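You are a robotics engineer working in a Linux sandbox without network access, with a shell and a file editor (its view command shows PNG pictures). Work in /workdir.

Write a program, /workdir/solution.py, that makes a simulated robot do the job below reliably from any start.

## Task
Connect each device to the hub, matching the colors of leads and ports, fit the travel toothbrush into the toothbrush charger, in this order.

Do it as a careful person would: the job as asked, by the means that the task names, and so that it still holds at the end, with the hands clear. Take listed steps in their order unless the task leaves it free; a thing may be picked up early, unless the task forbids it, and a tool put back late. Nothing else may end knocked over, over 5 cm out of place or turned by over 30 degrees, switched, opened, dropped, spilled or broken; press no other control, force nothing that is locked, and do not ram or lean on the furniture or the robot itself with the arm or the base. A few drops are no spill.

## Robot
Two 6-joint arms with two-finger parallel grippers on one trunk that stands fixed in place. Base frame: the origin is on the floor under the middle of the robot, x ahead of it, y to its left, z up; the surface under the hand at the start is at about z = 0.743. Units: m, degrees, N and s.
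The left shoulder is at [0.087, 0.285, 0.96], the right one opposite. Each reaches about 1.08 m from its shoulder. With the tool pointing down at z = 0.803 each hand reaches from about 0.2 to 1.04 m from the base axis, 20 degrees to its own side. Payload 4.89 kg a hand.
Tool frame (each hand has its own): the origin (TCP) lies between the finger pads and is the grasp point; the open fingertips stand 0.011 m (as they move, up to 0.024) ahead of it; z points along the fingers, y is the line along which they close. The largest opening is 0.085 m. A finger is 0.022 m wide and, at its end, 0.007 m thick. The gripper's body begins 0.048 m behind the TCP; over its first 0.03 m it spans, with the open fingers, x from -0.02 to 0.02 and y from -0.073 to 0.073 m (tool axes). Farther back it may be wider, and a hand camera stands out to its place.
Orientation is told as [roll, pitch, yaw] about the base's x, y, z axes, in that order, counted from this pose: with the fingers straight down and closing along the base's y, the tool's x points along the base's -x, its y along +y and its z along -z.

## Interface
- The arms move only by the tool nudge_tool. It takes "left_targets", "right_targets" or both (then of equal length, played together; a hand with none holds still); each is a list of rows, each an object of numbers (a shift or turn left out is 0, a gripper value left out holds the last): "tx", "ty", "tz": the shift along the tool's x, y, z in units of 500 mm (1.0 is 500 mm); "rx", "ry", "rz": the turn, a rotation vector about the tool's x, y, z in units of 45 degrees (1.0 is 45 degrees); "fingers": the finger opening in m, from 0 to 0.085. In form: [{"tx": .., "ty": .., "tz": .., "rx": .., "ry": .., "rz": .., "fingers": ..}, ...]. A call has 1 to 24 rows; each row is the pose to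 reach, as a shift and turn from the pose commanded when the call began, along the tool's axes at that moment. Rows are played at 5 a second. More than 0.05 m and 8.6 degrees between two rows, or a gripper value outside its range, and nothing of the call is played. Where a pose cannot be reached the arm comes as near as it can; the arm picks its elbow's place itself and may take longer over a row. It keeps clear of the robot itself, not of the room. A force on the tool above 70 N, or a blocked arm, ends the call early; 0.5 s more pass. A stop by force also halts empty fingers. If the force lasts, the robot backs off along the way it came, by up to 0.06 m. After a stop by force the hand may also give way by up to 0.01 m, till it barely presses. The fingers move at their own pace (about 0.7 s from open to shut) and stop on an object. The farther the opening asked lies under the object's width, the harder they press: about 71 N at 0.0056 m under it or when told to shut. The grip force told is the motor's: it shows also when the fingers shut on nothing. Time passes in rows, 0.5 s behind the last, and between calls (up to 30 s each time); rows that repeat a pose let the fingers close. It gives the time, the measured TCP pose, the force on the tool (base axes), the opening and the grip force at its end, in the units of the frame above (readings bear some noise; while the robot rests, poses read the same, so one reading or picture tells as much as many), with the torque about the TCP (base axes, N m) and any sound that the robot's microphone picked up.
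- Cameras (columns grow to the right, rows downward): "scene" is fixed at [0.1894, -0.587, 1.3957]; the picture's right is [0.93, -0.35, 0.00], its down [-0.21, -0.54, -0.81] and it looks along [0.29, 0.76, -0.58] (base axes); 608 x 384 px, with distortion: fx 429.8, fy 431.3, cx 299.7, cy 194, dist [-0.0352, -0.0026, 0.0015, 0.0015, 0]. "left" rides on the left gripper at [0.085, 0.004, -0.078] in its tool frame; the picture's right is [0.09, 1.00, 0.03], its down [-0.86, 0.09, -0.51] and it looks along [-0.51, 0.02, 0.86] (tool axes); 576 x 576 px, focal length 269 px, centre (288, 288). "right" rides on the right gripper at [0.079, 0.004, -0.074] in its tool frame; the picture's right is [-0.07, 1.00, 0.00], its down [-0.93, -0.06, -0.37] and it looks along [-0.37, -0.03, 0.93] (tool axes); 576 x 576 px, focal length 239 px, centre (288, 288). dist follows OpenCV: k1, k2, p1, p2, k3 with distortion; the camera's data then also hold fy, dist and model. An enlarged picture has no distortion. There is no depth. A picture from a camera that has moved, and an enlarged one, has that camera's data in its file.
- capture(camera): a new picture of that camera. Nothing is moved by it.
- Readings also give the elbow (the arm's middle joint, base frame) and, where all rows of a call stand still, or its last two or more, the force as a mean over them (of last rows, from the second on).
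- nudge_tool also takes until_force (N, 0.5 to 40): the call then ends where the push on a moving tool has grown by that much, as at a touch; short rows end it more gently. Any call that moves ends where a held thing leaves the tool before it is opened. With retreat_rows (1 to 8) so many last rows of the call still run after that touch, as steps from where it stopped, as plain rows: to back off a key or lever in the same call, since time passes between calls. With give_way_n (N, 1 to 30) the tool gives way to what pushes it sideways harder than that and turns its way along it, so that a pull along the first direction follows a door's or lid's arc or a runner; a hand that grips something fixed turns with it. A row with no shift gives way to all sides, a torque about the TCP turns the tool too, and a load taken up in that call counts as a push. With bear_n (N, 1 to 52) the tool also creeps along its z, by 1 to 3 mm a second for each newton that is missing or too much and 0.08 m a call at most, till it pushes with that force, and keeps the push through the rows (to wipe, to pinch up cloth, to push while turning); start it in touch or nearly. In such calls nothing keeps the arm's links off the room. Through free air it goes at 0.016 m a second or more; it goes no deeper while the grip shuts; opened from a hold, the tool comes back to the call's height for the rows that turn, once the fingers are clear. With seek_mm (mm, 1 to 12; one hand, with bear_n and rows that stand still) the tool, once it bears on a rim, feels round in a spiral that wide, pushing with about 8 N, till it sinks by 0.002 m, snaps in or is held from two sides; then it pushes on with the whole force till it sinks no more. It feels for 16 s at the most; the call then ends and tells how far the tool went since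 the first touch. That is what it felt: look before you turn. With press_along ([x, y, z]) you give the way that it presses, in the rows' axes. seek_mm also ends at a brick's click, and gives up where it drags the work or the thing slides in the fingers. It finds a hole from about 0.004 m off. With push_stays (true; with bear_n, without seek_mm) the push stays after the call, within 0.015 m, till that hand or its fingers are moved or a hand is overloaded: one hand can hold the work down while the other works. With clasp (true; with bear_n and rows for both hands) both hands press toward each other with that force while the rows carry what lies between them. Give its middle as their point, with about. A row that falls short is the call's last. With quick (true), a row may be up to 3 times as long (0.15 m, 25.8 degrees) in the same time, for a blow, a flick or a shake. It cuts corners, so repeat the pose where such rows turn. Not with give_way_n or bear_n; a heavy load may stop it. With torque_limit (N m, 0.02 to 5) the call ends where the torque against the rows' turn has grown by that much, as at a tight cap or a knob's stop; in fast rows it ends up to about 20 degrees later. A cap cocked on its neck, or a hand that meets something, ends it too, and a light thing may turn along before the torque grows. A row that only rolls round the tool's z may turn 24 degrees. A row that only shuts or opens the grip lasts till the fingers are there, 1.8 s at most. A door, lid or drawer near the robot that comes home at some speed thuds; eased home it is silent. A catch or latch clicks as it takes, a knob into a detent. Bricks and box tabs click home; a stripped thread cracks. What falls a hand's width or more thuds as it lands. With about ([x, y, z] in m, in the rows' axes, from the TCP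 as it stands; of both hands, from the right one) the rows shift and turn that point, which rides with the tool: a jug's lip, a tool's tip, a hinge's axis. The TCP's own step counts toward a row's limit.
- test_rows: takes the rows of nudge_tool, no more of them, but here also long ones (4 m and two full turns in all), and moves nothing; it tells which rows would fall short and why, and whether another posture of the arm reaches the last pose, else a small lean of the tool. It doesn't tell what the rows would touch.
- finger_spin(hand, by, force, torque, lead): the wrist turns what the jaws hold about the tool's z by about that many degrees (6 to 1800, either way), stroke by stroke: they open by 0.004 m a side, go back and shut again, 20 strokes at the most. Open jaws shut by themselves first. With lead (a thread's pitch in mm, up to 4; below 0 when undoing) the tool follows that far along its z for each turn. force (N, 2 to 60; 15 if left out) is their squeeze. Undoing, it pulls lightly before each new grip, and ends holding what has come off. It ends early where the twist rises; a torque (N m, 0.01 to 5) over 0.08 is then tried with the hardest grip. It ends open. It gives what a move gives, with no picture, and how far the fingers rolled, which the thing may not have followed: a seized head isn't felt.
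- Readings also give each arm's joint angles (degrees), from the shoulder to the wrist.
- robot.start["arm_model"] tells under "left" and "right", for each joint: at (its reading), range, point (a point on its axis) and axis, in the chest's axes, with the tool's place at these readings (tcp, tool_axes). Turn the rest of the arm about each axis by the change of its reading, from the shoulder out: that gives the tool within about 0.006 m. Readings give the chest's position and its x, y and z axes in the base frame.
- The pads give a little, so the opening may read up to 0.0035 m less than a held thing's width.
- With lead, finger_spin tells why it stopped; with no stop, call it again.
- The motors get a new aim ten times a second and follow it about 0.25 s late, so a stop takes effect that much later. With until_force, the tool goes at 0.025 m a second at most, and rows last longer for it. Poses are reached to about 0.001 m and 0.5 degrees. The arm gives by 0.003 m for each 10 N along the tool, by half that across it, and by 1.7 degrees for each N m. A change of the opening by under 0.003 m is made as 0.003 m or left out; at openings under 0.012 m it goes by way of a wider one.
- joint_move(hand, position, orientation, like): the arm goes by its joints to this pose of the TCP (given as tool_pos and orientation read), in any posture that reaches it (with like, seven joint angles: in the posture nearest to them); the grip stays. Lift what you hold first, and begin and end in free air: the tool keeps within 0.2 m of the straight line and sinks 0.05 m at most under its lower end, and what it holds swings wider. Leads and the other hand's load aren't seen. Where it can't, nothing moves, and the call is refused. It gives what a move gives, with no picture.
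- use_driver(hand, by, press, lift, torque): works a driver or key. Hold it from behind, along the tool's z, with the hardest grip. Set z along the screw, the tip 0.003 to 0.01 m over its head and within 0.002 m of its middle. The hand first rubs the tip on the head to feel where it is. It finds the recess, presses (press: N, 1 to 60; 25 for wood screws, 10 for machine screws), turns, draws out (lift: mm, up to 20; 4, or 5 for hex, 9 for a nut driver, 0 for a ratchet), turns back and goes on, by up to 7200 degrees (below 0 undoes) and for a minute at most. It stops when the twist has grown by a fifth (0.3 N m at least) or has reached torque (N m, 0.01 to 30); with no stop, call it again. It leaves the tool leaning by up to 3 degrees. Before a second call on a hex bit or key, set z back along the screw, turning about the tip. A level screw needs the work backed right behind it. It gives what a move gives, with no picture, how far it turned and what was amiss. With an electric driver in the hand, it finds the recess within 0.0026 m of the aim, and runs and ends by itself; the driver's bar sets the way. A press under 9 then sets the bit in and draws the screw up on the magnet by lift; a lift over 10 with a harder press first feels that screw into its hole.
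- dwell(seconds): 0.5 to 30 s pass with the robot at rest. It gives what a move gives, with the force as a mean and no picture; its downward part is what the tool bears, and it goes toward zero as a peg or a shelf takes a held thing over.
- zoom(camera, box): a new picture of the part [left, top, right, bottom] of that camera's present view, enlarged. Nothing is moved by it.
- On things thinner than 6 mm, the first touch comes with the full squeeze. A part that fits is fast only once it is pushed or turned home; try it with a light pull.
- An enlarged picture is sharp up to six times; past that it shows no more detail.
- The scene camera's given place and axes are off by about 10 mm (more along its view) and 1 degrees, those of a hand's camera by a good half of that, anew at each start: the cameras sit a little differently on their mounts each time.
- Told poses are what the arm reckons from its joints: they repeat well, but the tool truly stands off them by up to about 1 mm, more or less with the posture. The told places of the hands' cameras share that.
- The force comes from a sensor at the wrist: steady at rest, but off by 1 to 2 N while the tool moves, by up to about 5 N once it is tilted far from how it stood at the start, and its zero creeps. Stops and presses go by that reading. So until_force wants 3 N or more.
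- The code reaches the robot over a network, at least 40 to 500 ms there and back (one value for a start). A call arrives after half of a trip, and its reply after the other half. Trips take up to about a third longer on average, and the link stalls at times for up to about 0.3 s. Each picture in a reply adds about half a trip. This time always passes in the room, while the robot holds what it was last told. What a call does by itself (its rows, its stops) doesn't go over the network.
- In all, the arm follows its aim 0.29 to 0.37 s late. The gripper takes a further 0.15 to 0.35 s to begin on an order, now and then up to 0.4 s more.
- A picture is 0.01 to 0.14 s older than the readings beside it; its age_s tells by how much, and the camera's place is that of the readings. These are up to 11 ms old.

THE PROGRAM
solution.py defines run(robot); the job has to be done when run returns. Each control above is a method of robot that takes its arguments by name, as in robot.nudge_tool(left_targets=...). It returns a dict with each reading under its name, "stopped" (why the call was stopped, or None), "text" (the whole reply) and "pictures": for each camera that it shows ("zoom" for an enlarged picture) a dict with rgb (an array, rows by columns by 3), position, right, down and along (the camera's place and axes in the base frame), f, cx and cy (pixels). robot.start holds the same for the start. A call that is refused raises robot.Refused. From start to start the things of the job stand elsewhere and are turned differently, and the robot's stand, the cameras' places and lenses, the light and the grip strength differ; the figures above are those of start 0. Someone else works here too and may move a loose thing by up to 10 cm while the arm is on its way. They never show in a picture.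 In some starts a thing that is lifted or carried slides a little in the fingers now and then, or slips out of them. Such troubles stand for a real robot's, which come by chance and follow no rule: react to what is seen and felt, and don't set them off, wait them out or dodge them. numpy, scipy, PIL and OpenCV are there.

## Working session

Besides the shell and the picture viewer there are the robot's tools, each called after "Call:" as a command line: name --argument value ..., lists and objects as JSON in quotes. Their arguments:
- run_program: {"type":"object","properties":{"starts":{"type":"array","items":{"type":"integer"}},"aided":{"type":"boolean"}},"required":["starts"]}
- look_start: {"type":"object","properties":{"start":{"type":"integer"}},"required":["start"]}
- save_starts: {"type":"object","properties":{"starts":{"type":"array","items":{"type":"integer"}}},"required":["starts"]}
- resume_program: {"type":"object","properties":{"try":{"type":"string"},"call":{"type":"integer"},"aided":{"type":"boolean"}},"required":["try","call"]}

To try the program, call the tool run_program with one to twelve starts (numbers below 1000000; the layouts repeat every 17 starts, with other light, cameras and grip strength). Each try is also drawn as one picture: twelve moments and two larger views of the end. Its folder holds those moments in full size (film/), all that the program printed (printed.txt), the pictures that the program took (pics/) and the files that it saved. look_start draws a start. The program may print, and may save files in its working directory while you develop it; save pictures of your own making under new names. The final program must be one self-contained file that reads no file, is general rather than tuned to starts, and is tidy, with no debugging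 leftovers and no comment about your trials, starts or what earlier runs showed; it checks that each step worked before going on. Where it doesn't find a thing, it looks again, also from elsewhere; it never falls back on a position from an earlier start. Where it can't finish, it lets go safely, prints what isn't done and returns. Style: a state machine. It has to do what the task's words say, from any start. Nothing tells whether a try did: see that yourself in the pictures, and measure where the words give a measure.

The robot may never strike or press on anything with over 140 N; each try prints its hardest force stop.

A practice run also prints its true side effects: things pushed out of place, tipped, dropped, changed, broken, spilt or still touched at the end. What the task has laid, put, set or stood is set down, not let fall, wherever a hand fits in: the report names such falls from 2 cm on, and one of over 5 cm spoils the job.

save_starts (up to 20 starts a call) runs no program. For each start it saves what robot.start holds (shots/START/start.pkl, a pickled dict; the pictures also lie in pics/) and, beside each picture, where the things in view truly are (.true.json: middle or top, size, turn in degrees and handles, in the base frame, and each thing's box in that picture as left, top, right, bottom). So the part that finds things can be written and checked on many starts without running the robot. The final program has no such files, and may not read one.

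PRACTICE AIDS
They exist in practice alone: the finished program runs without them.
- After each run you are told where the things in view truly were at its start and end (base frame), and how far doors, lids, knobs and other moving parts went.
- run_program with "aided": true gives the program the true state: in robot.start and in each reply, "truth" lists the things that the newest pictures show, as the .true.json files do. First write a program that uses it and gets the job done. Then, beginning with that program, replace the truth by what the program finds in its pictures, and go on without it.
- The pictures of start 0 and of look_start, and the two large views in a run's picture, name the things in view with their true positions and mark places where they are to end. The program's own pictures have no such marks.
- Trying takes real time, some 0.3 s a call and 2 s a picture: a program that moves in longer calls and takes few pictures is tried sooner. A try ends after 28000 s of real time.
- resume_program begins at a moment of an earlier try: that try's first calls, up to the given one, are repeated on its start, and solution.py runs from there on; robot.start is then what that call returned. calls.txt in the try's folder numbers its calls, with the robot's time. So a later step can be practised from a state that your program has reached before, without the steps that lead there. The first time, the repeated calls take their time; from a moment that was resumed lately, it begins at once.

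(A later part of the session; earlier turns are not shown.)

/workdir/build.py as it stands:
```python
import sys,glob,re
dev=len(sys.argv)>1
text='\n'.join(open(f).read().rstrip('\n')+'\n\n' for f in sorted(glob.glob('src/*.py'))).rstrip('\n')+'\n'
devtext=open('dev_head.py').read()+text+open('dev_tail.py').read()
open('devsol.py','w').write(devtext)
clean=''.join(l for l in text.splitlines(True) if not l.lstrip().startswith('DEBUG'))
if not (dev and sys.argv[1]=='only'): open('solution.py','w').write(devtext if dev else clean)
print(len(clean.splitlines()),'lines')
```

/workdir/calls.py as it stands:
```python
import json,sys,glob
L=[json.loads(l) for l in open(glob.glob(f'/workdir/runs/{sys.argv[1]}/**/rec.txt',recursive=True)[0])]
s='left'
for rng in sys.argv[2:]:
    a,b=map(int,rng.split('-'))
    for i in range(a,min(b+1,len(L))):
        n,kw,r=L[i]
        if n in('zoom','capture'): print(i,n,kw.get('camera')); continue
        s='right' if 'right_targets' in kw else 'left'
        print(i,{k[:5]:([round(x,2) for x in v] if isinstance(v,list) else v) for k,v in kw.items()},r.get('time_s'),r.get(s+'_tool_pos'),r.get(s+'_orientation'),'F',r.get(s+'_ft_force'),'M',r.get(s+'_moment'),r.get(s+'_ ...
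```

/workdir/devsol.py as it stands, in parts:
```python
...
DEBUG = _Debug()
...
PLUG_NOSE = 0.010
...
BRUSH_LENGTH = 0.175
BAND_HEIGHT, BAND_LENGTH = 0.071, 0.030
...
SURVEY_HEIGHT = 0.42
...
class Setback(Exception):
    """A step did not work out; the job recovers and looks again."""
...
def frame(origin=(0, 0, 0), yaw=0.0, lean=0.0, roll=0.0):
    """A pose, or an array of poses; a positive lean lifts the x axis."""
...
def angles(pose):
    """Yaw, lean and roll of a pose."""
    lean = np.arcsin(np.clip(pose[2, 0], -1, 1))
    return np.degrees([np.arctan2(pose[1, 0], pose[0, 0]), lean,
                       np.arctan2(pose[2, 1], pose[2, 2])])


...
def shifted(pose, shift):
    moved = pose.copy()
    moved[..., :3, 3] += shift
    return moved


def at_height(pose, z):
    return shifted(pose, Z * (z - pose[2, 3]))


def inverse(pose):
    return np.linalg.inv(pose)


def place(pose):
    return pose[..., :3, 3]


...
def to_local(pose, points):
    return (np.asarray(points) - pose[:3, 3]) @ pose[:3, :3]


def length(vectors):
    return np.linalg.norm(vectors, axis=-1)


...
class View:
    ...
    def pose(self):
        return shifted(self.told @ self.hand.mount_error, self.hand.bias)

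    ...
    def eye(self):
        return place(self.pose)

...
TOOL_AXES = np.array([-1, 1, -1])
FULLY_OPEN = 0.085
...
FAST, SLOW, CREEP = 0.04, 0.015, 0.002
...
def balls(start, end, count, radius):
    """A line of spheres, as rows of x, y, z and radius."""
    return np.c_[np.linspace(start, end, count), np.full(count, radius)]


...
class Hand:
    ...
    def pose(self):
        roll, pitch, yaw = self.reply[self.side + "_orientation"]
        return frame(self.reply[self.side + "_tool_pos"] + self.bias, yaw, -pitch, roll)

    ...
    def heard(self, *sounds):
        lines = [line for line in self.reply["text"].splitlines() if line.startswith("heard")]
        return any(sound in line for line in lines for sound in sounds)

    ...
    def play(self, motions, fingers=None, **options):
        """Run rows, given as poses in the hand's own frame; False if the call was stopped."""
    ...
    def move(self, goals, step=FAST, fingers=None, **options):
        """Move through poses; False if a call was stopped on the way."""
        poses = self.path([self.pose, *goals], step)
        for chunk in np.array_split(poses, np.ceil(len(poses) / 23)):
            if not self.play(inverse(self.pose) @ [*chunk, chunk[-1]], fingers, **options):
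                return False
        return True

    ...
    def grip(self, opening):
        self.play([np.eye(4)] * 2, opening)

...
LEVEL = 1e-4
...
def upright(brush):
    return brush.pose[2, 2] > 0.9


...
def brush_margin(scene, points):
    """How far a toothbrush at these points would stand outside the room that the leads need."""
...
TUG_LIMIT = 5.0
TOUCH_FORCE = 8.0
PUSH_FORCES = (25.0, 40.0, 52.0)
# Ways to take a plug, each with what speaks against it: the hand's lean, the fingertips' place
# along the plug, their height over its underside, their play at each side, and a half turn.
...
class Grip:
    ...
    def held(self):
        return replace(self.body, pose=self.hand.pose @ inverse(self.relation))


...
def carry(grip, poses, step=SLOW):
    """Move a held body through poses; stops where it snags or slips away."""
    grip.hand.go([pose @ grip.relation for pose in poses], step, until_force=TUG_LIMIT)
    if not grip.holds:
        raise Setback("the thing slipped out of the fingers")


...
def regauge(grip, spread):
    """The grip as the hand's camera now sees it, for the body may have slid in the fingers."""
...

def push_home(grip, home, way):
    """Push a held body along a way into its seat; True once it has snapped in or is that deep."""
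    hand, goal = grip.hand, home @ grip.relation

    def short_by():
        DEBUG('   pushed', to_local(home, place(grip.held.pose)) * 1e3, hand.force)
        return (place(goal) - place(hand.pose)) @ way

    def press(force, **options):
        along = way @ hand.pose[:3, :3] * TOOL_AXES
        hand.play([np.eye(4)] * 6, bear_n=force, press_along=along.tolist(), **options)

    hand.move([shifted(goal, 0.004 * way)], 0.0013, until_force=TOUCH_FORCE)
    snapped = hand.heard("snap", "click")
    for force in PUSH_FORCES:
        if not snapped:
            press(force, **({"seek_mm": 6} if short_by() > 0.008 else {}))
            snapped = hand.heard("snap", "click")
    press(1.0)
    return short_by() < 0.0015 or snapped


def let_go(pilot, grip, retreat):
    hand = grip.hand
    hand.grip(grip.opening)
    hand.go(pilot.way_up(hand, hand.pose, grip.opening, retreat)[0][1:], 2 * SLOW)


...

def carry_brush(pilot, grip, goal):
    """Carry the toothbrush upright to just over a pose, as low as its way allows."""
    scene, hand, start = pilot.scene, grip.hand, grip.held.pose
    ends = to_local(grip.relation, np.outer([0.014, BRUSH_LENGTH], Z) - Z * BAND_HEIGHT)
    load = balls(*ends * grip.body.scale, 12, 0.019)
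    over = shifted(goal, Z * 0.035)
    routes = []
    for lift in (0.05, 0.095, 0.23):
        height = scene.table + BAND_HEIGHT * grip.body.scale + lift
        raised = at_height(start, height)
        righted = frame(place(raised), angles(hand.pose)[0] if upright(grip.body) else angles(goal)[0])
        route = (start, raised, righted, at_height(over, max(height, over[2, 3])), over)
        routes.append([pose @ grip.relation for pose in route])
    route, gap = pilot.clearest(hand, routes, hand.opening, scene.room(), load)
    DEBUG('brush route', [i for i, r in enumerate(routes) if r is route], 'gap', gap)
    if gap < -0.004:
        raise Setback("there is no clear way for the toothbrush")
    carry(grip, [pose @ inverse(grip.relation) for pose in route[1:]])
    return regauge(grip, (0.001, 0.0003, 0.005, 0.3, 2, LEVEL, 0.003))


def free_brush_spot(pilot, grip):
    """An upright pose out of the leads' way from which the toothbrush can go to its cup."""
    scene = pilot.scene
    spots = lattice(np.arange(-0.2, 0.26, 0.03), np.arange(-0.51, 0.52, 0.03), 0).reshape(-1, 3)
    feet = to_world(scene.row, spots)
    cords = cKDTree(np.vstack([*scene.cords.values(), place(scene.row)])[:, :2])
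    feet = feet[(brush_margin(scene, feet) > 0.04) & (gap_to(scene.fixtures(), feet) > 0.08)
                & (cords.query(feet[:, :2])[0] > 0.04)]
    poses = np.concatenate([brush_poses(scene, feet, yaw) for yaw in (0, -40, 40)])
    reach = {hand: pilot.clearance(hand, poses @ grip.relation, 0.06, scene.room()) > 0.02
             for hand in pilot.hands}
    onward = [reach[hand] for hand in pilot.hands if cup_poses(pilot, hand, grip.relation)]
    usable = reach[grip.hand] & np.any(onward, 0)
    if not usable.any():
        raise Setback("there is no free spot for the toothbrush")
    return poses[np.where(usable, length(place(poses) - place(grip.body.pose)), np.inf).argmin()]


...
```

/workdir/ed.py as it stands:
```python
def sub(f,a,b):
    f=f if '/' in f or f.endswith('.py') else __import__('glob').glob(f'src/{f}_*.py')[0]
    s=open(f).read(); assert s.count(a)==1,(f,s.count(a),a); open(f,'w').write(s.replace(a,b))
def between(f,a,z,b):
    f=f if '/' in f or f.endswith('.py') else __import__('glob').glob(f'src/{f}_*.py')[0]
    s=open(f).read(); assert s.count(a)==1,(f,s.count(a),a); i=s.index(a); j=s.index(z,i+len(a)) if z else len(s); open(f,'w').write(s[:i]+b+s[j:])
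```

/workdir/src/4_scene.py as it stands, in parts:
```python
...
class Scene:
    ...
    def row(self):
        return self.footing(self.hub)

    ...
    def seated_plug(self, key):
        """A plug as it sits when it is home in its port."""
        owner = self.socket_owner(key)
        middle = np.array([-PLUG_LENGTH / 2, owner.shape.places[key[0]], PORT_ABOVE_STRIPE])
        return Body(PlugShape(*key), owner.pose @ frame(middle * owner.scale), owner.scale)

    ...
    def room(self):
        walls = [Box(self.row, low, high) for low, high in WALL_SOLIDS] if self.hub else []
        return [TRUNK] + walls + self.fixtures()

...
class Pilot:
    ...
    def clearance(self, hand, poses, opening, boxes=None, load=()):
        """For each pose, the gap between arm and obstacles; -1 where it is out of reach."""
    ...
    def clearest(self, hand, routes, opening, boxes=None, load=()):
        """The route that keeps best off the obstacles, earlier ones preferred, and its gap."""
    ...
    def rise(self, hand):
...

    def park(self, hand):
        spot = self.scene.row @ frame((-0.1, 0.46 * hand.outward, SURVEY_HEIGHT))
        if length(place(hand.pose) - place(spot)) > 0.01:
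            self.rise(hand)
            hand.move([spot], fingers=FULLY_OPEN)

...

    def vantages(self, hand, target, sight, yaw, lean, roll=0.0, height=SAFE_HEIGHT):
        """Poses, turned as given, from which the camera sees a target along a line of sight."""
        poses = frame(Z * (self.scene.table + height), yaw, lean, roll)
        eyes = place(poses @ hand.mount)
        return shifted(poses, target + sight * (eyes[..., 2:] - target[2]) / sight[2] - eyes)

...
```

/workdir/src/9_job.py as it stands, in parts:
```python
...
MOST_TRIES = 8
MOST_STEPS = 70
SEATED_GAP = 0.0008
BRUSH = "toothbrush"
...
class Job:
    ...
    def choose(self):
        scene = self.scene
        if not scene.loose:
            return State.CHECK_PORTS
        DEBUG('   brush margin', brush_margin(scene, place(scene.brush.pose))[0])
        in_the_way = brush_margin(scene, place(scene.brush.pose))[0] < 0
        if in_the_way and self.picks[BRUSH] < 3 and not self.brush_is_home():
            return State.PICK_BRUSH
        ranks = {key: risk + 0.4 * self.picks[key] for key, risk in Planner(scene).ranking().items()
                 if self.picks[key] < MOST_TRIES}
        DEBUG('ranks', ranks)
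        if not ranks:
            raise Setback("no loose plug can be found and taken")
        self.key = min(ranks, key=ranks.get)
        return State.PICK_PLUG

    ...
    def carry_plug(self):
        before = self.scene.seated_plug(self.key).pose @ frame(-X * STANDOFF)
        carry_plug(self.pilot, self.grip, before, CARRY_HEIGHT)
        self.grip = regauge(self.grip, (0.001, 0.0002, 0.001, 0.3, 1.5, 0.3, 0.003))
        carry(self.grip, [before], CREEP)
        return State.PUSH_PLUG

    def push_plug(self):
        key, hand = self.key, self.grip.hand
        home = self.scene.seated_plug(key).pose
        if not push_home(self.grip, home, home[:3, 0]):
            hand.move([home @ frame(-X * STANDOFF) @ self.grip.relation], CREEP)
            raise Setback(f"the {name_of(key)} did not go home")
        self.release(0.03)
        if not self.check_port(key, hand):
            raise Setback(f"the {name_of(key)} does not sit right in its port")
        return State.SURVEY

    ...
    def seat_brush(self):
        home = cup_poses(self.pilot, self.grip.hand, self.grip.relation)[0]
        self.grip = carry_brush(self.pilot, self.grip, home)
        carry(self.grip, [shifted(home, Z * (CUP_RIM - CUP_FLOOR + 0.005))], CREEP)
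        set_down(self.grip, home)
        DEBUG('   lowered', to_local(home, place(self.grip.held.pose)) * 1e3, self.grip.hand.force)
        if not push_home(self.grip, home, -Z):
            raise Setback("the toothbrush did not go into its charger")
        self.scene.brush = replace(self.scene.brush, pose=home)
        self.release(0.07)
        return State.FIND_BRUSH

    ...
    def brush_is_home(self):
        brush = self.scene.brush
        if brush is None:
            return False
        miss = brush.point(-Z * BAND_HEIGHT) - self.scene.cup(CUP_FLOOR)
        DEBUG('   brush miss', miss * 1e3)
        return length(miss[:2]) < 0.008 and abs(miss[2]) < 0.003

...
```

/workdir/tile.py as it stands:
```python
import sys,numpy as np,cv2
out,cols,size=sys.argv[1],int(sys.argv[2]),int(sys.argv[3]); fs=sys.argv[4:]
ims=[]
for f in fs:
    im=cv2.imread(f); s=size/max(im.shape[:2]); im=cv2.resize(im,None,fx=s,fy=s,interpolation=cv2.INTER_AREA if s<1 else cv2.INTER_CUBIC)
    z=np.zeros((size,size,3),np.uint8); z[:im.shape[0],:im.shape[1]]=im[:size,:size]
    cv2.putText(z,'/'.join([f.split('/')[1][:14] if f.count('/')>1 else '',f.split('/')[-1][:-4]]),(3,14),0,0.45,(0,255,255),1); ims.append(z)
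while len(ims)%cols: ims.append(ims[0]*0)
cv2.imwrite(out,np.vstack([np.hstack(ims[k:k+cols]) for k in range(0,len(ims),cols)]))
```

View /workdir/v/t.png

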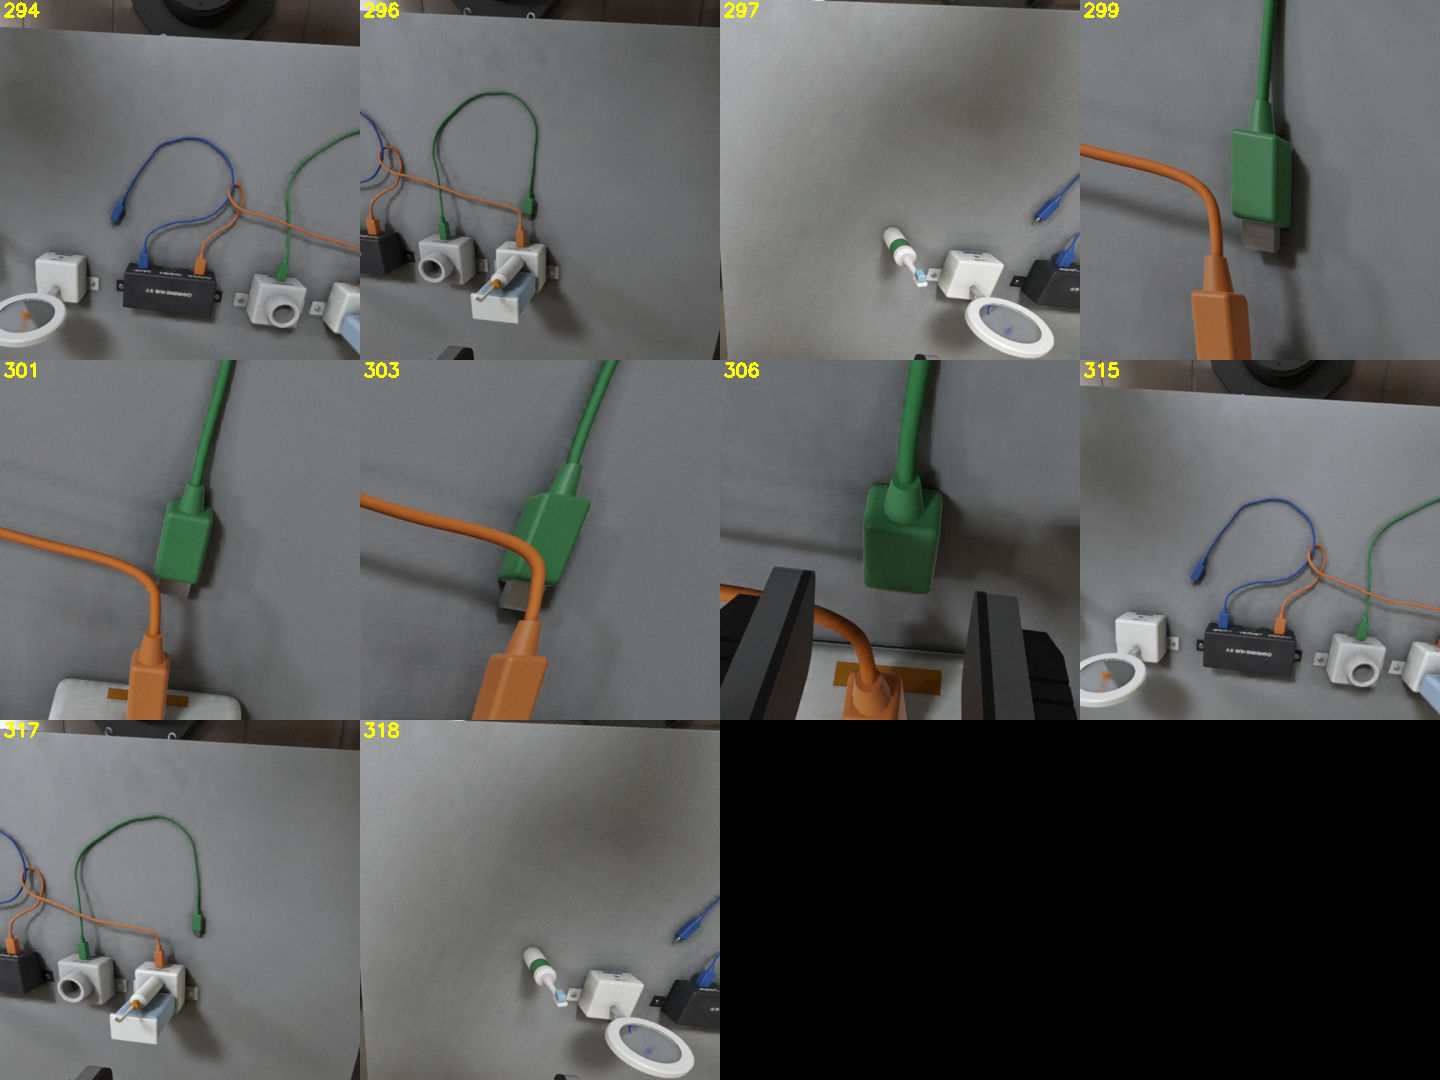

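```bash
cd /workdir && python3 calls.py 013_start4 290-294; grep -a 'brush <' runs/013_start4/log.txt | cut -c1-90; python3 tile.py v/t.png 6 230 $(for i in $(seq 0 16); do ls shots/$i/pics/*right.png; done)
```

```text
290 {'right': 20, 'until': 5.0} 634.8 [0.6168, -0.1768, 0.8084] [-0.3, -52.1, 3.5] F [0.5, 2.1, 1.3] M [-0.26, 0.18, -0.12] 0.0552 
291 {'right': 2} 636.8 [0.6168, -0.1768, 0.8085] [-0.3, -52.1, 3.5] F [0.5, 1.9, 1.3] M [-0.27, 0.17, -0.12] 0.0268 
292 {'right': 23, 'until': 5.0} 641.5 [0.617, -0.1769, 0.9078] [-0.3, -52.1, 3.5] F [0.3, 1.5, -0.2] M [-0.17, 0.09, -0.07] 0.0112 stopped in row 8 (right hand): the held thing left the tool; the commanded pose is now the measured one
293 {'right': 2} 643.5 [0.6171, -0.1768, 0.9078] [-0.3, -52.1, 3.5] F [0.0, 1.6, 0.4] M [-0.18, 0.05, -0.07] 0.056 
294 {'right': 10} 646.3 [0.5939, -0.178, 0.9948] [-0.3, -52.1, 3.5] F [0.8, 1.2, 0.3] M [-0.18, 0.12, -0.03] 0.056 
[84 135s]    brush <[610.9, -126.5, 801.2] ylr [-0.0, 0.4, -0.1] sc 0.950 sup 0.82>
[106 188s]    brush <[625.5, -176.1, 801.2] ylr [3.2, -0.0, -0.0] sc 0.947 sup 0.85>
[300 658s]    brush <[627.0, -179.1, 801.2] ylr [3.2, 0.1, -0.2] sc 0.947 sup 0.82>
[344 781s]    brush <[653.5, 332.0, 846.7] ylr [3.2, 0.0, -0.1] sc 0.948 sup 0.86>
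```

View /workdir/v/t.png

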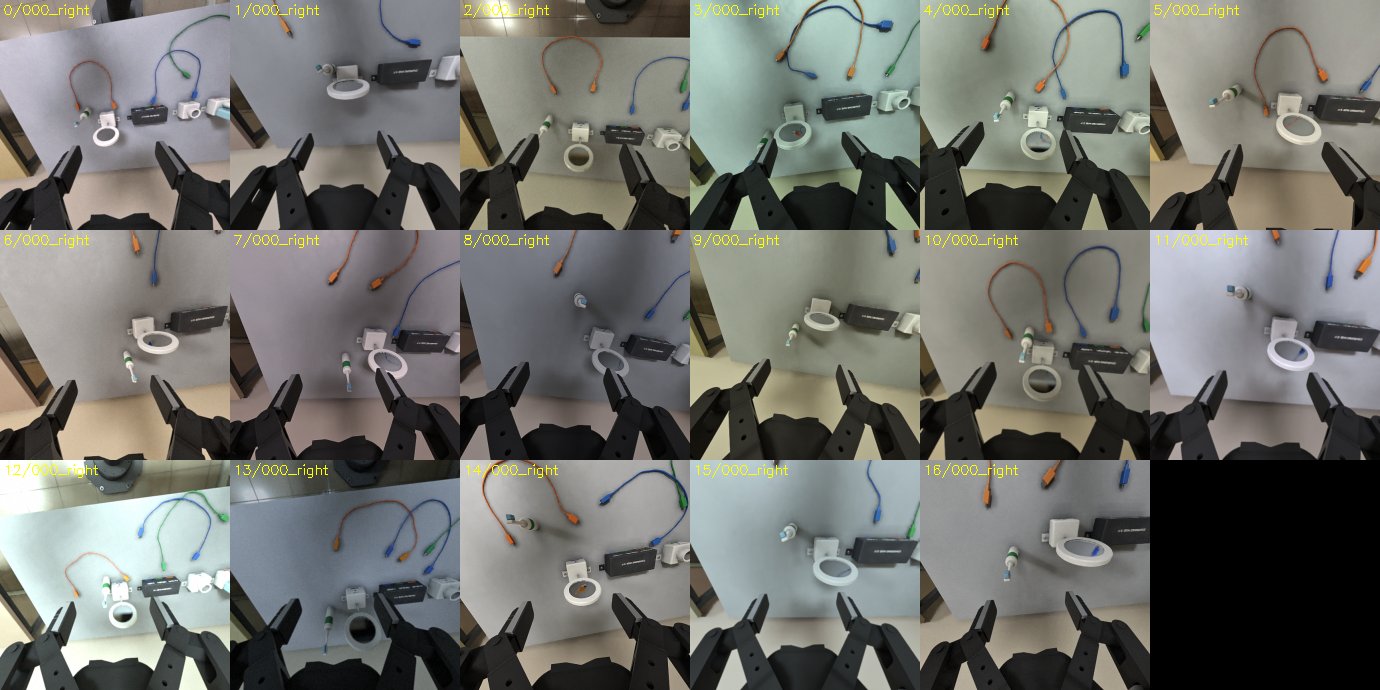

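```bash
cd /workdir && python3 - <<'E'
from ed import *
between('4','    def park(self, hand):','    def vantages','''    def park(self, hand, away_from=None):
        """Wait over the hand's own side of the table, farther out if a point is to be left free."""
        spots = self.scene.row @ frame([(-0.1, side * hand.outward, SURVEY_HEIGHT)
                                        for side in (0.46, 0.55, 0.72)])
        spot = spots[0]
        for farther in spots[1:]:
            crowded = away_from is not None and (spot[1, 3] - away_from[1]) * hand.outward < 0.3
            if crowded and self.clearance(hand, farther, FULLY_OPEN)[0] > 0.02:
                spot = farther
        beyond = away_from is not None and (hand.pose[1, 3] - spot[1, 3]) * hand.outward > 0
        parked = length(place(spots if beyond else spot) - place(hand.pose)).min() < 0.01
        if not parked:
            self.rise(hand)
            hand.move([spot], fingers=FULLY_OPEN)

    def fly(self, hand, pose, fingers=FULLY_OPEN):
        """Go to a pose at or above the safe height, with the other hand out of the way."""
        for other in self.hands:
            if other is not hand and self.scene.hub:
                self.park(other, place(pose))
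        self.rise(hand)
        hand.move([pose], fingers=fingers)

''')
between('8','def push_home','def let_go','''def push_home(grip, home, way, forces):
    """Push a held body along a way into its seat; True once it has snapped in or is that deep."""
    hand, goal = grip.hand, home @ grip.relation

    def press(force):
        along = way @ hand.pose[:3, :3] * TOOL_AXES
        hand.play([np.eye(4)] * 6, bear_n=force, press_along=along.tolist())
        DEBUG('   pushed', to_local(home, place(grip.held.pose)) * 1e3, hand.force)

    def short_by():
        return (place(goal) - place(hand.pose)) @ way

    hand.move([shifted(goal, 0.003 * way)], 0.0013, until_force=TOUCH_FORCE)
    snapped = hand.heard("snap", "click")
    for force in forces:
        on_the_rim = force > forces[0] and short_by() > PLUG_NOSE * grip.body.scale - 0.001
        if snapped or on_the_rim:
            break
        press(force)
        snapped = hand.heard("snap", "click")
    press(1.0)
    return snapped or short_by() < 0.0025


''')
between('8','def carry_brush','def free_brush_spot','''def carry_brush(pilot, grip, goal):
    """Carry the toothbrush upright to just over a pose, as low as its way allows."""
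    scene, hand, start = pilot.scene, grip.hand, grip.held.pose
    ends = np.outer(np.array([0.014, BRUSH_LENGTH]) - BAND_HEIGHT, Z) * grip.body.scale
    load = balls(*to_local(grip.relation, ends), 12, 0.017)
    over = shifted(goal, Z * 0.035)
    lowest = max(over[2, 3], start[2, 3] + 0.035)
    ahead, left = scene.row[:3, :2].T

    def in_front(pose):
        return shifted(pose, ahead * min(BRUSH_LANE - to_local(scene.row, place(pose))[0], 0))

    routes = []
    for height in (lowest, lowest + 0.05, scene.table + BAND_HEIGHT + 0.22):
        raised = at_height(start, height)
        righted = raised if upright(grip.held) else frame(place(raised), angles(hand.pose)[0])
        above = at_height(over, height)
        ways = [[]] + [[aside, in_front(aside), in_front(above)] for step in (0, -0.07, 0.07)
                       for aside in [shifted(righted, step * left)]]
        routes += [[pose @ grip.relation for pose in (start, raised, righted, *way, above, over)]
                   for way in ways]
    route, gap = pilot.clearest(hand, routes, hand.opening, scene.room(), load)
    DEBUG('brush route', [i for i, r in enumerate(routes) if r is route], 'gap', gap)
    if gap < -0.004:
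        raise Setback("there is no clear way for the toothbrush")
    carry(grip, [pose @ inverse(grip.relation) for pose in route[1:]])
    return regauge(grip, (0.001, 0.0003, 0.005, 0.3, 2, LEVEL, 0.003))


''')
sub('8','TOUCH_FORCE = 8.0\n','TOUCH_FORCE = 8.0\nBRUSH_LANE = -0.06\n')
sub('9','''        home = self.scene.seated_plug(key).pose
        if not push_home(self.grip, home, home[:3, 0]):''','''        home = self.scene.seated_plug(key).pose
        in_line = home @ frame(X * to_local(home, place(self.grip.held.pose))[0])
        hand.move([in_line @ self.grip.relation], CREEP, until_force=PUSH_FORCES[0])
        if not push_home(self.grip, home, home[:3, 0], PUSH_FORCES):''')
sub('9','''        carry(self.grip, [before], CREEP)
''','')
sub('9','''        if not push_home(self.grip, home, -Z):''','''        if not any(push_home(self.grip, home, -Z, [force]) for force in (12.0, 30.0)):''')
sub('9','''        in_the_way = brush_margin(scene, place(scene.brush.pose))[0] < 0
        if in_the_way and self.picks[BRUSH] < 3 and not self.brush_is_home():''','''        in_the_way = brush_margin(scene, place(scene.brush.pose))[0] < 0 or self.brush_is_home()
        if in_the_way and self.picks[BRUSH] < 3:''')
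sub('9','MOST_STEPS = 70','MOST_STEPS = 120')
E
python3 build.py dev && timeout 600 python3 t3.py 2>&1 | tail -1
```

```text
1909 lines
[0 0s] 82 <[687.9, -239.4, 798.6] ylr [17.5, 0.0, 0.0] sc 0.952 sup 0.50> 0.25 True 0.01041 [582.5, 242.6, 845.7] ylr [2.5, 0.0, 0.0] [697.1, -227.8, 798.2] ylr [42.5, 0.0, 0.0]
```

Call:
run_program --starts '[0,1,3,5,7,8,10,11,12,13,14,16]' --aided true

```text
start 0: the program ran to its end; ended at 1014 s after 438 calls; force stops 0; side effects: none; picture: runs/014_start0/film.png
truly, at the start (base frame, m): green lead middle [0.366, 0.258, 0.746]; green flat plug middle [0.373, 0.448, 0.749], turned -24.0 degrees; green round plug middle [0.494, 0.234, 0.749], turned -35.0 degrees; orange lead middle [0.485, -0.159, 0.746]; orange flat plug middle [0.604, -0.067, 0.749], turned -71.0 degrees; orange round plug middle [0.598, -0.235, 0.749], turned -88.0 degrees; blue lead middle [0.469, 0.195, 0.746]; blue flat plug middle [0.578, 0.286, 0.749], turned -92.0 degrees; blue round plug middle [0.591, 0.108, 0.749], turned -111.0 degrees; travel toothbrush middle [0.618, -0.187, 0.825], turned -69.0 degrees; toothbrush charger top [0.641, 0.259, 0.788], turned -86.0 degrees
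truly, at the end (base frame, m): green lead middle [0.498, 0.13, 0.759]; green flat plug middle [0.605, 0.081, 0.767], turned -85.0 degrees; green round plug middle [0.595, 0.256, 0.768], turned -86.0 degrees; orange lead middle [0.515, 0.238, 0.769]; orange flat plug middle [0.603, 0.128, 0.768], turned -87.0 degrees; orange round plug middle [0.587, 0.386, 0.768], turned -86.0 degrees; blue lead middle [0.499, -0.024, 0.759]; blue flat plug middle [0.608, 0.035, 0.768], turned -86.0 degrees; blue round plug middle [0.617, -0.103, 0.768], turned -87.0 degrees; travel toothbrush middle [0.641, 0.259, 0.87], turned -48.0 degrees; toothbrush charger top [0.641, 0.259, 0.788], turned -86.0 degrees
CARRY_PLUG: the right hand was stopped in row 1 (right hand): the force on the tool changed by as much as was asked; the commanded pose now lies on the row's line, as far along as the tool got
LAY_PLUG: the right hand was stopped in row 12 (right hand): the force on the tool changed by as much as was asked; the commanded pose now lies on the row's line, as far along as the tool got
PICK_PLUG: the fingers did not close on the thing alone
CHECK_PORTS: the blue flat plug has come out of its port

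start 1: the program ran to its end; ended at 830 s after 333 calls; force stops 0; side effects: none; picture: runs/014_start1/film.png
truly, at the start (base frame, m): green lead middle [0.329, 0.254, 0.735]; green flat plug middle [0.397, 0.356, 0.739], turned -64.0 degrees; green round plug middle [0.477, 0.23, 0.74], turned -87.0 degrees; orange lead middle [0.295, -0.272, 0.735]; orange flat plug middle [0.352, -0.129, 0.739], turned -43.0 degrees; orange round plug middle [0.442, -0.353, 0.74], turned -68.0 degrees; blue lead middle [0.362, -0.004, 0.735]; blue flat plug middle [0.287, 0.157, 0.739], turned -13.0 degrees; blue round plug middle [0.503, 0.043, 0.74], turned -9.0 degrees; travel toothbrush middle [0.562, -0.226, 0.821], turned -62.0 degrees; toothbrush charger top [0.583, 0.187, 0.782], turned -89.0 degrees
truly, at the end (base frame, m): green lead middle [0.45, 0.078, 0.744]; green flat plug middle [0.541, 0.011, 0.757], turned -89.0 degrees; green round plug middle [0.533, 0.186, 0.759], turned -88.0 degrees; orange lead middle [0.449, 0.155, 0.766]; orange flat plug middle [0.54, 0.058, 0.757], turned -88.0 degrees; orange round plug middle [0.53, 0.316, 0.759], turned -89.0 degrees; blue lead middle [0.476, -0.167, 0.751]; blue flat plug middle [0.542, -0.035, 0.757], turned -88.0 degrees; blue round plug middle [0.542, -0.174, 0.76], turned -89.0 degrees; travel toothbrush middle [0.584, 0.187, 0.87], turned -107.0 degrees; toothbrush charger top [0.583, 0.187, 0.782], turned -89.0 degrees

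start 3: the program ran to its end; ended at 728 s after 323 calls; force stops 0; side effects: none; picture: runs/014_start3/film.png
truly, at the start (base frame, m): green lead middle [0.374, 0.365, 0.733]; green flat plug middle [0.487, 0.441, 0.737], turned -107.0 degrees; green round plug middle [0.481, 0.228, 0.737], turned -120.0 degrees; orange lead middle [0.342, 0.025, 0.734]; orange flat plug middle [0.476, 0.09, 0.737], turned -111.0 degrees; orange round plug middle [0.411, -0.14, 0.737], turned -140.0 degrees; blue lead middle [0.36, -0.018, 0.733]; blue flat plug middle [0.356, 0.179, 0.737], turned -6.0 degrees; blue round plug middle [0.473, -0.046, 0.737], turned -21.0 degrees; travel toothbrush middle [0.689, -0.238, 0.815], turned -97.0 degrees; toothbrush charger top [0.583, 0.244, 0.777], turned -88.0 degrees
truly, at the end (base frame, m): green lead middle [0.455, 0.183, 0.744]; green flat plug middle [0.541, 0.067, 0.756], turned -88.0 degrees; green round plug middle [0.535, 0.242, 0.755], turned -87.0 degrees; orange lead middle [0.467, 0.204, 0.746]; orange flat plug middle [0.539, 0.117, 0.756], turned -88.0 degrees; orange round plug middle [0.53, 0.371, 0.755], turned -86.0 degrees; blue lead middle [0.47, 0.013, 0.745]; blue flat plug middle [0.543, 0.017, 0.756], turned -89.0 degrees; blue round plug middle [0.551, -0.118, 0.755], turned -89.0 degrees; travel toothbrush middle [0.582, 0.244, 0.861], turned -112.0 degrees; toothbrush charger top [0.583, 0.244, 0.777], turned -88.0 degrees
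CARRY_PLUG: there is no clear way for the plug

start 5: the program ran to its end; ended at 1119 s after 455 calls; force stops 0; side effects: none; picture: runs/014_start5/film.png
truly, at the start (base frame, m): green lead middle [0.368, 0.183, 0.741]; green flat plug middle [0.501, 0.327, 0.748], turned -63.0 degrees; green round plug middle [0.437, 0.081, 0.748], turned -52.0 degrees; orange lead middle [0.534, -0.224, 0.744]; orange flat plug middle [0.583, -0.086, 0.748], turned -53.0 degrees; orange round plug middle [0.698, -0.267, 0.748], turned -86.0 degrees; blue lead middle [0.509, 0.177, 0.744]; blue flat plug middle [0.616, 0.205, 0.748], turned -93.0 degrees; blue round plug middle [0.621, 0.057, 0.748], turned -112.0 degrees; travel toothbrush middle [0.612, -0.36, 0.827], turned -86.0 degrees; toothbrush charger top [0.708, 0.167, 0.788], turned -96.0 degrees
truly, at the end (base frame, m): green lead middle [0.548, 0.062, 0.765]; green flat plug middle [0.637, -0.001, 0.769], turned -97.0 degrees; green round plug middle [0.66, 0.172, 0.767], turned -96.0 degrees; orange lead middle [0.575, -0.096, 0.747]; orange flat plug middle [0.643, 0.05, 0.769], turned -96.0 degrees; orange round plug middle [0.697, -0.261, 0.748], turned -122.0 degrees; blue lead middle [0.512, -0.085, 0.752]; blue flat plug middle [0.631, -0.053, 0.769], turned -97.0 degrees; blue round plug middle [0.619, -0.185, 0.767], turned -97.0 degrees; travel toothbrush middle [0.612, -0.36, 0.827], turned -86.0 degrees; toothbrush charger top [0.708, 0.167, 0.788], turned -96.0 degrees
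PICK_PLUG: the left hand cannot get a view of [ 0.7  -0.26  0.75]
PICK_PLUG: the left hand cannot get a view of [ 0.7  -0.26  0.75]
PICK_PLUG: the left hand cannot get a view of [ 0.7  -0.26  0.75]
PICK_PLUG: the left hand cannot get a view of [ 0.7  -0.26  0.75]
PICK_PLUG: the left hand cannot get a view of [ 0.7  -0.26  0.75]
PICK_PLUG: the left hand cannot get a view of [ 0.7  -0.26  0.75]
PICK_PLUG: the left hand cannot get a view of [ 0.7  -0.26  0.75]
PICK_PLUG: the left hand cannot get a view of [ 0.7  -0.26  0.75]
CHOOSE: no loose plug can be found and taken
CHOOSE: no loose plug can be found and taken
CHOOSE: no loose plug can be found and taken
CHOOSE: no loose plug can be found and taken
CHOOSE: no loose plug can be found and taken
CHOOSE: no loose plug can be found and taken
CHOOSE: no loose plug can be found and taken
CHOOSE: no loose plug can be found and taken
Not done: the orange round plug is not in its port.
Not done: the toothbrush is not in its charger.

start 7: the program ran to its end; ended at 1094 s after 506 calls; force stops 0; side effects: none; picture: runs/014_start7/film.png
truly, at the start (base frame, m): green lead middle [0.516, 0.254, 0.735]; green flat plug middle [0.651, 0.276, 0.739], turned -121.0 degrees; green round plug middle [0.57, 0.102, 0.739], turned -117.0 degrees; orange lead middle [0.395, -0.259, 0.735]; orange flat plug middle [0.49, -0.273, 0.739], turned -151.0 degrees; orange round plug middle [0.47, -0.401, 0.739], turned -138.0 degrees; blue lead middle [0.501, -0.064, 0.735]; blue flat plug middle [0.561, 0.069, 0.739], turned -64.0 degrees; blue round plug middle [0.65, -0.181, 0.739], turned -107.0 degrees; travel toothbrush middle [0.744, -0.375, 0.819], turned -100.0 degrees; toothbrush charger top [0.704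, 0.087, 0.78], turned -96.0 degrees
truly, at the end (base frame, m): green lead middle [0.588, -0.043, 0.753]; green flat plug middle [0.638, -0.082, 0.757], turned -96.0 degrees; green round plug middle [0.655, 0.092, 0.758], turned -95.0 degrees; orange lead middle [0.578, 0.062, 0.758]; orange flat plug middle [0.643, -0.034, 0.757], turned -96.0 degrees; orange round plug middle [0.669, 0.221, 0.758], turned -95.0 degrees; blue lead middle [0.536, -0.141, 0.743]; blue flat plug middle [0.632, -0.13, 0.757], turned -97.0 degrees; blue round plug middle [0.618, -0.266, 0.758], turned -96.0 degrees; travel toothbrush middle [0.704, 0.087, 0.866], turned -145.0 degrees; toothbrush charger top [0.704, 0.087, 0.78], turned -96.0 degrees
PUSH_PLUG: the orange flat plug does not sit right in its port
PICK_PLUG: the fingers did not close on the thing alone
PICK_PLUG: the fingers did not close on the thing alone
PICK_PLUG: the fingers did not close on the thing alone
PUSH_PLUG: the blue flat plug does not sit right in its port
PUSH_PLUG: the blue flat plug does not sit right in its port
PICK_PLUG: the fingers did not close on the thing alone
CARRY_PLUG: the thing has shifted too far in the fingers

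start 8: the program ran to its end; ended at 803 s after 329 calls; force stops 0; side effects: none; picture: runs/014_start8/film.png
truly, at the start (base frame, m): green lead middle [0.446, 0.148, 0.743]; green flat plug middle [0.571, 0.222, 0.746], turned -107.0 degrees; green round plug middle [0.547, 0.028, 0.746], turned -105.0 degrees; orange lead middle [0.317, -0.273, 0.736]; orange flat plug middle [0.354, -0.124, 0.746], turned -87.0 degrees; orange round plug middle [0.468, -0.416, 0.746], turned -122.0 degrees; blue lead middle [0.464, 0.037, 0.742]; blue flat plug middle [0.578, 0.124, 0.746], turned -106.0 degrees; blue round plug middle [0.562, -0.106, 0.746], turned -111.0 degrees; travel toothbrush middle [0.537, -0.35, 0.825], turned -104.0 degrees; toothbrush charger top [0.691, 0.102, 0.786], turned -95.0 degrees
truly, at the end (base frame, m): green lead middle [0.56, -0.01, 0.749]; green flat plug middle [0.631, -0.068, 0.764], turned -95.0 degrees; green round plug middle [0.644, 0.106, 0.765], turned -94.0 degrees; orange lead middle [0.551, 0.084, 0.766]; orange flat plug middle [0.635, -0.022, 0.764], turned -95.0 degrees; orange round plug middle [0.655, 0.236, 0.765], turned -95.0 degrees; blue lead middle [0.504, -0.168, 0.749]; blue flat plug middle [0.627, -0.114, 0.764], turned -95.0 degrees; blue round plug middle [0.613, -0.252, 0.765], turned -95.0 degrees; travel toothbrush middle [0.691, 0.103, 0.871], turned -104.0 degrees; toothbrush charger top [0.691, 0.102, 0.786], turned -95.0 degrees

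start 10: the program ran to its end; ended at 1017 s after 518 calls; force stops 0; side effects: none; picture: runs/014_start10/film.png
truly, at the start (base frame, m): green lead middle [0.408, 0.144, 0.74]; green flat plug middle [0.483, 0.272, 0.744], turned -91.0 degrees; green round plug middle [0.549, 0.084, 0.744], turned -58.0 degrees; orange lead middle [0.454, -0.311, 0.74]; orange flat plug middle [0.556, -0.211, 0.744], turned -77.0 degrees; orange round plug middle [0.583, -0.346, 0.744], turned -69.0 degrees; blue lead middle [0.431, -0.107, 0.74]; blue flat plug middle [0.511, -0.022, 0.744], turned -83.0 degrees; blue round plug middle [0.573, -0.099, 0.744], turned -61.0 degrees; travel toothbrush middle [0.572, -0.272, 0.824], turned -98.0 degrees; toothbrush charger top [0.668, 0.131, 0.785], turned -94.0 degrees
truly, at the end (base frame, m): green lead middle [0.537, 0.0, 0.748]; green flat plug middle [0.602, -0.039, 0.766], turned -94.0 degrees; green round plug middle [0.619, 0.135, 0.763], turned -93.0 degrees; orange lead middle [0.549, 0.105, 0.757]; orange flat plug middle [0.606, 0.014, 0.765], turned -94.0 degrees; orange round plug middle [0.628, 0.264, 0.763], turned -94.0 degrees; blue lead middle [0.475, -0.153, 0.748]; blue flat plug middle [0.598, -0.092, 0.765], turned -94.0 degrees; blue round plug middle [0.593, -0.224, 0.763], turned -94.0 degrees; travel toothbrush middle [0.817, -0.212, 0.751], turned -71.0 degrees; toothbrush charger top [0.668, 0.131, 0.785], turned -94.0 degrees
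SEAT_BRUSH: the right hand was stopped in row 3 (right hand): the held thing left the tool; the commanded pose is now the measured one
PICK_BRUSH: there is no room for a grip
PICK_BRUSH: there is no room for a grip
PICK_BRUSH: there is no room for a grip
PICK_BRUSH: there is no room for a grip
PICK_BRUSH: there is no room for a grip
PICK_BRUSH: there is no room for a grip
PICK_BRUSH: there is no room for a grip
PICK_BRUSH: there is no room for a grip
Not done: the toothbrush is not in its charger.

start 11: the program ran to its end; ended at 670 s after 310 calls; force stops 0; side effects: none; picture: runs/014_start11/film.png
truly, at the start (base frame, m): green lead middle [0.371, 0.307, 0.737]; green flat plug middle [0.509, 0.385, 0.741], turned -86.0 degrees; green round plug middle [0.462, 0.2, 0.741], turned -126.0 degrees; orange lead middle [0.318, -0.131, 0.737]; orange flat plug middle [0.451, -0.02, 0.741], turned -112.0 degrees; orange round plug middle [0.392, -0.252, 0.741], turned -61.0 degrees; blue lead middle [0.392, -0.006, 0.737]; blue flat plug middle [0.522, 0.113, 0.741], turned -58.0 degrees; blue round plug middle [0.486, -0.098, 0.741], turned -82.0 degrees; travel toothbrush middle [0.521, -0.324, 0.82], turned -94.0 degrees; toothbrush charger top [0.648, 0.145, 0.781], turned -94.0 degrees
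truly, at the end (base frame, m): green lead middle [0.508, 0.029, 0.745]; green flat plug middle [0.584, -0.026, 0.761], turned -95.0 degrees; green round plug middle [0.599, 0.149, 0.76], turned -94.0 degrees; orange lead middle [0.516, 0.118, 0.754]; orange flat plug middle [0.587, 0.025, 0.761], turned -94.0 degrees; orange round plug middle [0.609, 0.278, 0.76], turned -94.0 degrees; blue lead middle [0.476, -0.096, 0.746]; blue flat plug middle [0.579, -0.077, 0.761], turned -95.0 degrees; blue round plug middle [0.572, -0.21, 0.76], turned -94.0 degrees; travel toothbrush middle [0.648, 0.145, 0.867], turned -94.0 degrees; toothbrush charger top [0.648, 0.145, 0.781], turned -94.0 degrees

start 12: the program ran to its end; ended at 808 s after 353 calls; force stops 0; side effects: none; picture: runs/014_start12/film.png
truly, at the start (base frame, m): green lead middle [0.411, 0.214, 0.752]; green flat plug middle [0.408, 0.375, 0.755], turned -29.0 degrees; green round plug middle [0.591, 0.183, 0.755], turned -77.0 degrees; orange lead middle [0.577, -0.145, 0.751]; orange flat plug middle [0.641, 0.021, 0.755], turned -48.0 degrees; orange round plug middle [0.714, -0.221, 0.755], turned -78.0 degrees; blue lead middle [0.4, 0.238, 0.751]; blue flat plug middle [0.552, 0.315, 0.755], turned -111.0 degrees; blue round plug middle [0.444, 0.073, 0.755], turned -107.0 degrees; travel toothbrush middle [0.644, -0.069, 0.839], turned -66.0 degrees; toothbrush charger top [0.671, 0.348, 0.798], turned -86.0 degrees
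truly, at the end (base frame, m): green lead middle [0.551, 0.222, 0.758]; green flat plug middle [0.636, 0.17, 0.774], turned -87.0 degrees; green round plug middle [0.62, 0.344, 0.775], turned -85.0 degrees; orange lead middle [0.559, 0.304, 0.77]; orange flat plug middle [0.632, 0.219, 0.774], turned -87.0 degrees; orange round plug middle [0.61, 0.474, 0.775], turned -85.0 degrees; blue lead middle [0.576, 0.122, 0.777]; blue flat plug middle [0.64, 0.122, 0.774], turned -87.0 degrees; blue round plug middle [0.648, -0.014, 0.775], turned -87.0 degrees; travel toothbrush middle [0.672, 0.349, 0.889], turned -72.0 degrees; toothbrush charger top [0.671, 0.348, 0.798], turned -86.0 degrees
PICK_PLUG: the left hand cannot get a view of [ 0.72 -0.22  0.76]

start 13: the program ran to its end; ended at 709 s after 307 calls; force stops 0; side effects: none; picture: runs/014_start13/film.png
truly, at the start (base frame, m): green lead middle [0.571, 0.291, 0.753]; green flat plug middle [0.712, 0.36, 0.756], turned -116.0 degrees; green round plug middle [0.628, 0.124, 0.757], turned -121.0 degrees; orange lead middle [0.529, -0.047, 0.752]; orange flat plug middle [0.651, 0.035, 0.756], turned -142.0 degrees; orange round plug middle [0.597, -0.207, 0.757], turned -107.0 degrees; blue lead middle [0.556, 0.104, 0.753]; blue flat plug middle [0.708, 0.149, 0.756], turned -116.0 degrees; blue round plug middle [0.627, -0.022, 0.757], turned -116.0 degrees; travel toothbrush middle [0.883, -0.256, 0.843], turned -68.0 degrees; toothbrush charger top [0.785, 0.217, 0.801], turned -86.0 degrees
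truly, at the end (base frame, m): green lead middle [0.643, 0.11, 0.781]; green flat plug middle [0.746, 0.039, 0.776], turned -87.0 degrees; green round plug middle [0.732, 0.214, 0.777], turned -86.0 degrees; orange lead middle [0.627, 0.195, 0.766]; orange flat plug middle [0.743, 0.09, 0.776], turned -86.0 degrees; orange round plug middle [0.723, 0.343, 0.777], turned -86.0 degrees; blue lead middle [0.633, -0.093, 0.761]; blue flat plug middle [0.75, -0.012, 0.776], turned -87.0 degrees; blue round plug middle [0.757, -0.145, 0.777], turned -86.0 degrees; travel toothbrush middle [0.784, 0.217, 0.894], turned -98.0 degrees; toothbrush charger top [0.785, 0.217, 0.801], turned -86.0 degrees

start 14: the program ran to its end; ended at 1039 s after 511 calls; force stops 0; side effects: none; picture: runs/014_start14/film.png
truly, at the start (base frame, m): green lead middle [0.268, 0.275, 0.744]; green flat plug middle [0.31, 0.419, 0.748], turned -56.0 degrees; green round plug middle [0.417, 0.262, 0.748], turned -56.0 degrees; orange lead middle [0.369, -0.234, 0.744]; orange flat plug middle [0.448, -0.088, 0.748], turned -36.0 degrees; orange round plug middle [0.498, -0.287, 0.748], turned -70.0 degrees; blue lead middle [0.397, 0.19, 0.745]; blue flat plug middle [0.531, 0.201, 0.748], turned -151.0 degrees; blue round plug middle [0.4, 0.009, 0.748], turned -148.0 degrees; travel toothbrush middle [0.46, -0.208, 0.824], turned -91.0 degrees; toothbrush charger top [0.572, 0.274, 0.787], turned -84.0 degrees
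truly, at the end (base frame, m): green lead middle [0.33, 0.287, 0.747]; green flat plug middle [0.31, 0.419, 0.748], turned -55.0 degrees; green round plug middle [0.526, 0.269, 0.767], turned -84.0 degrees; orange lead middle [0.42, 0.269, 0.765]; orange flat plug middle [0.537, 0.144, 0.767], turned -85.0 degrees; orange round plug middle [0.512, 0.398, 0.766], turned -84.0 degrees; blue lead middle [0.438, -0.03, 0.752]; blue flat plug middle [0.548, 0.046, 0.767], turned -85.0 degrees; blue round plug middle [0.564, -0.089, 0.767], turned -84.0 degrees; travel toothbrush middle [0.633, -0.228, 0.825], turned -46.0 degrees; toothbrush charger top [0.572, 0.274, 0.787], turned -84.0 degrees
PICK_PLUG: the right hand fell short of its goal
PICK_PLUG: the right hand fell short of its goal
PICK_PLUG: the right hand fell short of its goal
PICK_PLUG: the right hand fell short of its goal
PICK_PLUG: the right hand fell short of its goal
PICK_PLUG: the right hand fell short of its goal
PICK_PLUG: the right hand fell short of its goal
PICK_PLUG: the right hand fell short of its goal
CHOOSE: no loose plug can be found and taken
CHOOSE: no loose plug can be found and taken
CHOOSE: no loose plug can be found and taken
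CHOOSE: no loose plug can be found and taken
CHOOSE: no loose plug can be found and taken
CHOOSE: no loose plug can be found and taken
CHOOSE: no loose plug can be found and taken
CHOOSE: no loose plug can be found and taken
Not done: the green flat plug is not in its port.
Not done: the toothbrush is not in its charger.

start 16: the program ran to its end; ended at 817 s after 336 calls; force stops 0; side effects: none; picture: runs/014_start16/film.png
truly, at the start (base frame, m): green lead middle [0.344, 0.272, 0.733]; green flat plug middle [0.486, 0.33, 0.738], turned -101.0 degrees; green round plug middle [0.412, 0.133, 0.738], turned -124.0 degrees; orange lead middle [0.319, -0.321, 0.733]; orange flat plug middle [0.412, -0.281, 0.738], turned -136.0 degrees; orange round plug middle [0.444, -0.439, 0.738], turned -113.0 degrees; blue lead middle [0.299, -0.021, 0.733]; blue flat plug middle [0.414, 0.092, 0.738], turned -68.0 degrees; blue round plug middle [0.421, -0.083, 0.738], turned -84.0 degrees; travel toothbrush middle [0.589, -0.395, 0.821], turned -91.0 degrees; toothbrush charger top [0.555, 0.117, 0.78], turned -92.0 degrees
truly, at the end (base frame, m): green lead middle [0.438, 0.081, 0.749]; green flat plug middle [0.498, -0.056, 0.758], turned -93.0 degrees; green round plug middle [0.505, 0.119, 0.758], turned -92.0 degrees; orange lead middle [0.433, 0.088, 0.748]; orange flat plug middle [0.5, -0.004, 0.757], turned -93.0 degrees; orange round plug middle [0.51, 0.249, 0.758], turned -92.0 degrees; blue lead middle [0.418, -0.103, 0.746]; blue flat plug middle [0.496, -0.106, 0.758], turned -93.0 degrees; blue round plug middle [0.492, -0.24, 0.758], turned -93.0 degrees; travel toothbrush middle [0.556, 0.118, 0.87], turned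 -91.0 degrees; toothbrush charger top [0.555, 0.117, 0.78], turned -92.0 degrees
PUSH_PLUG: the green round plug does not sit right in its port
```

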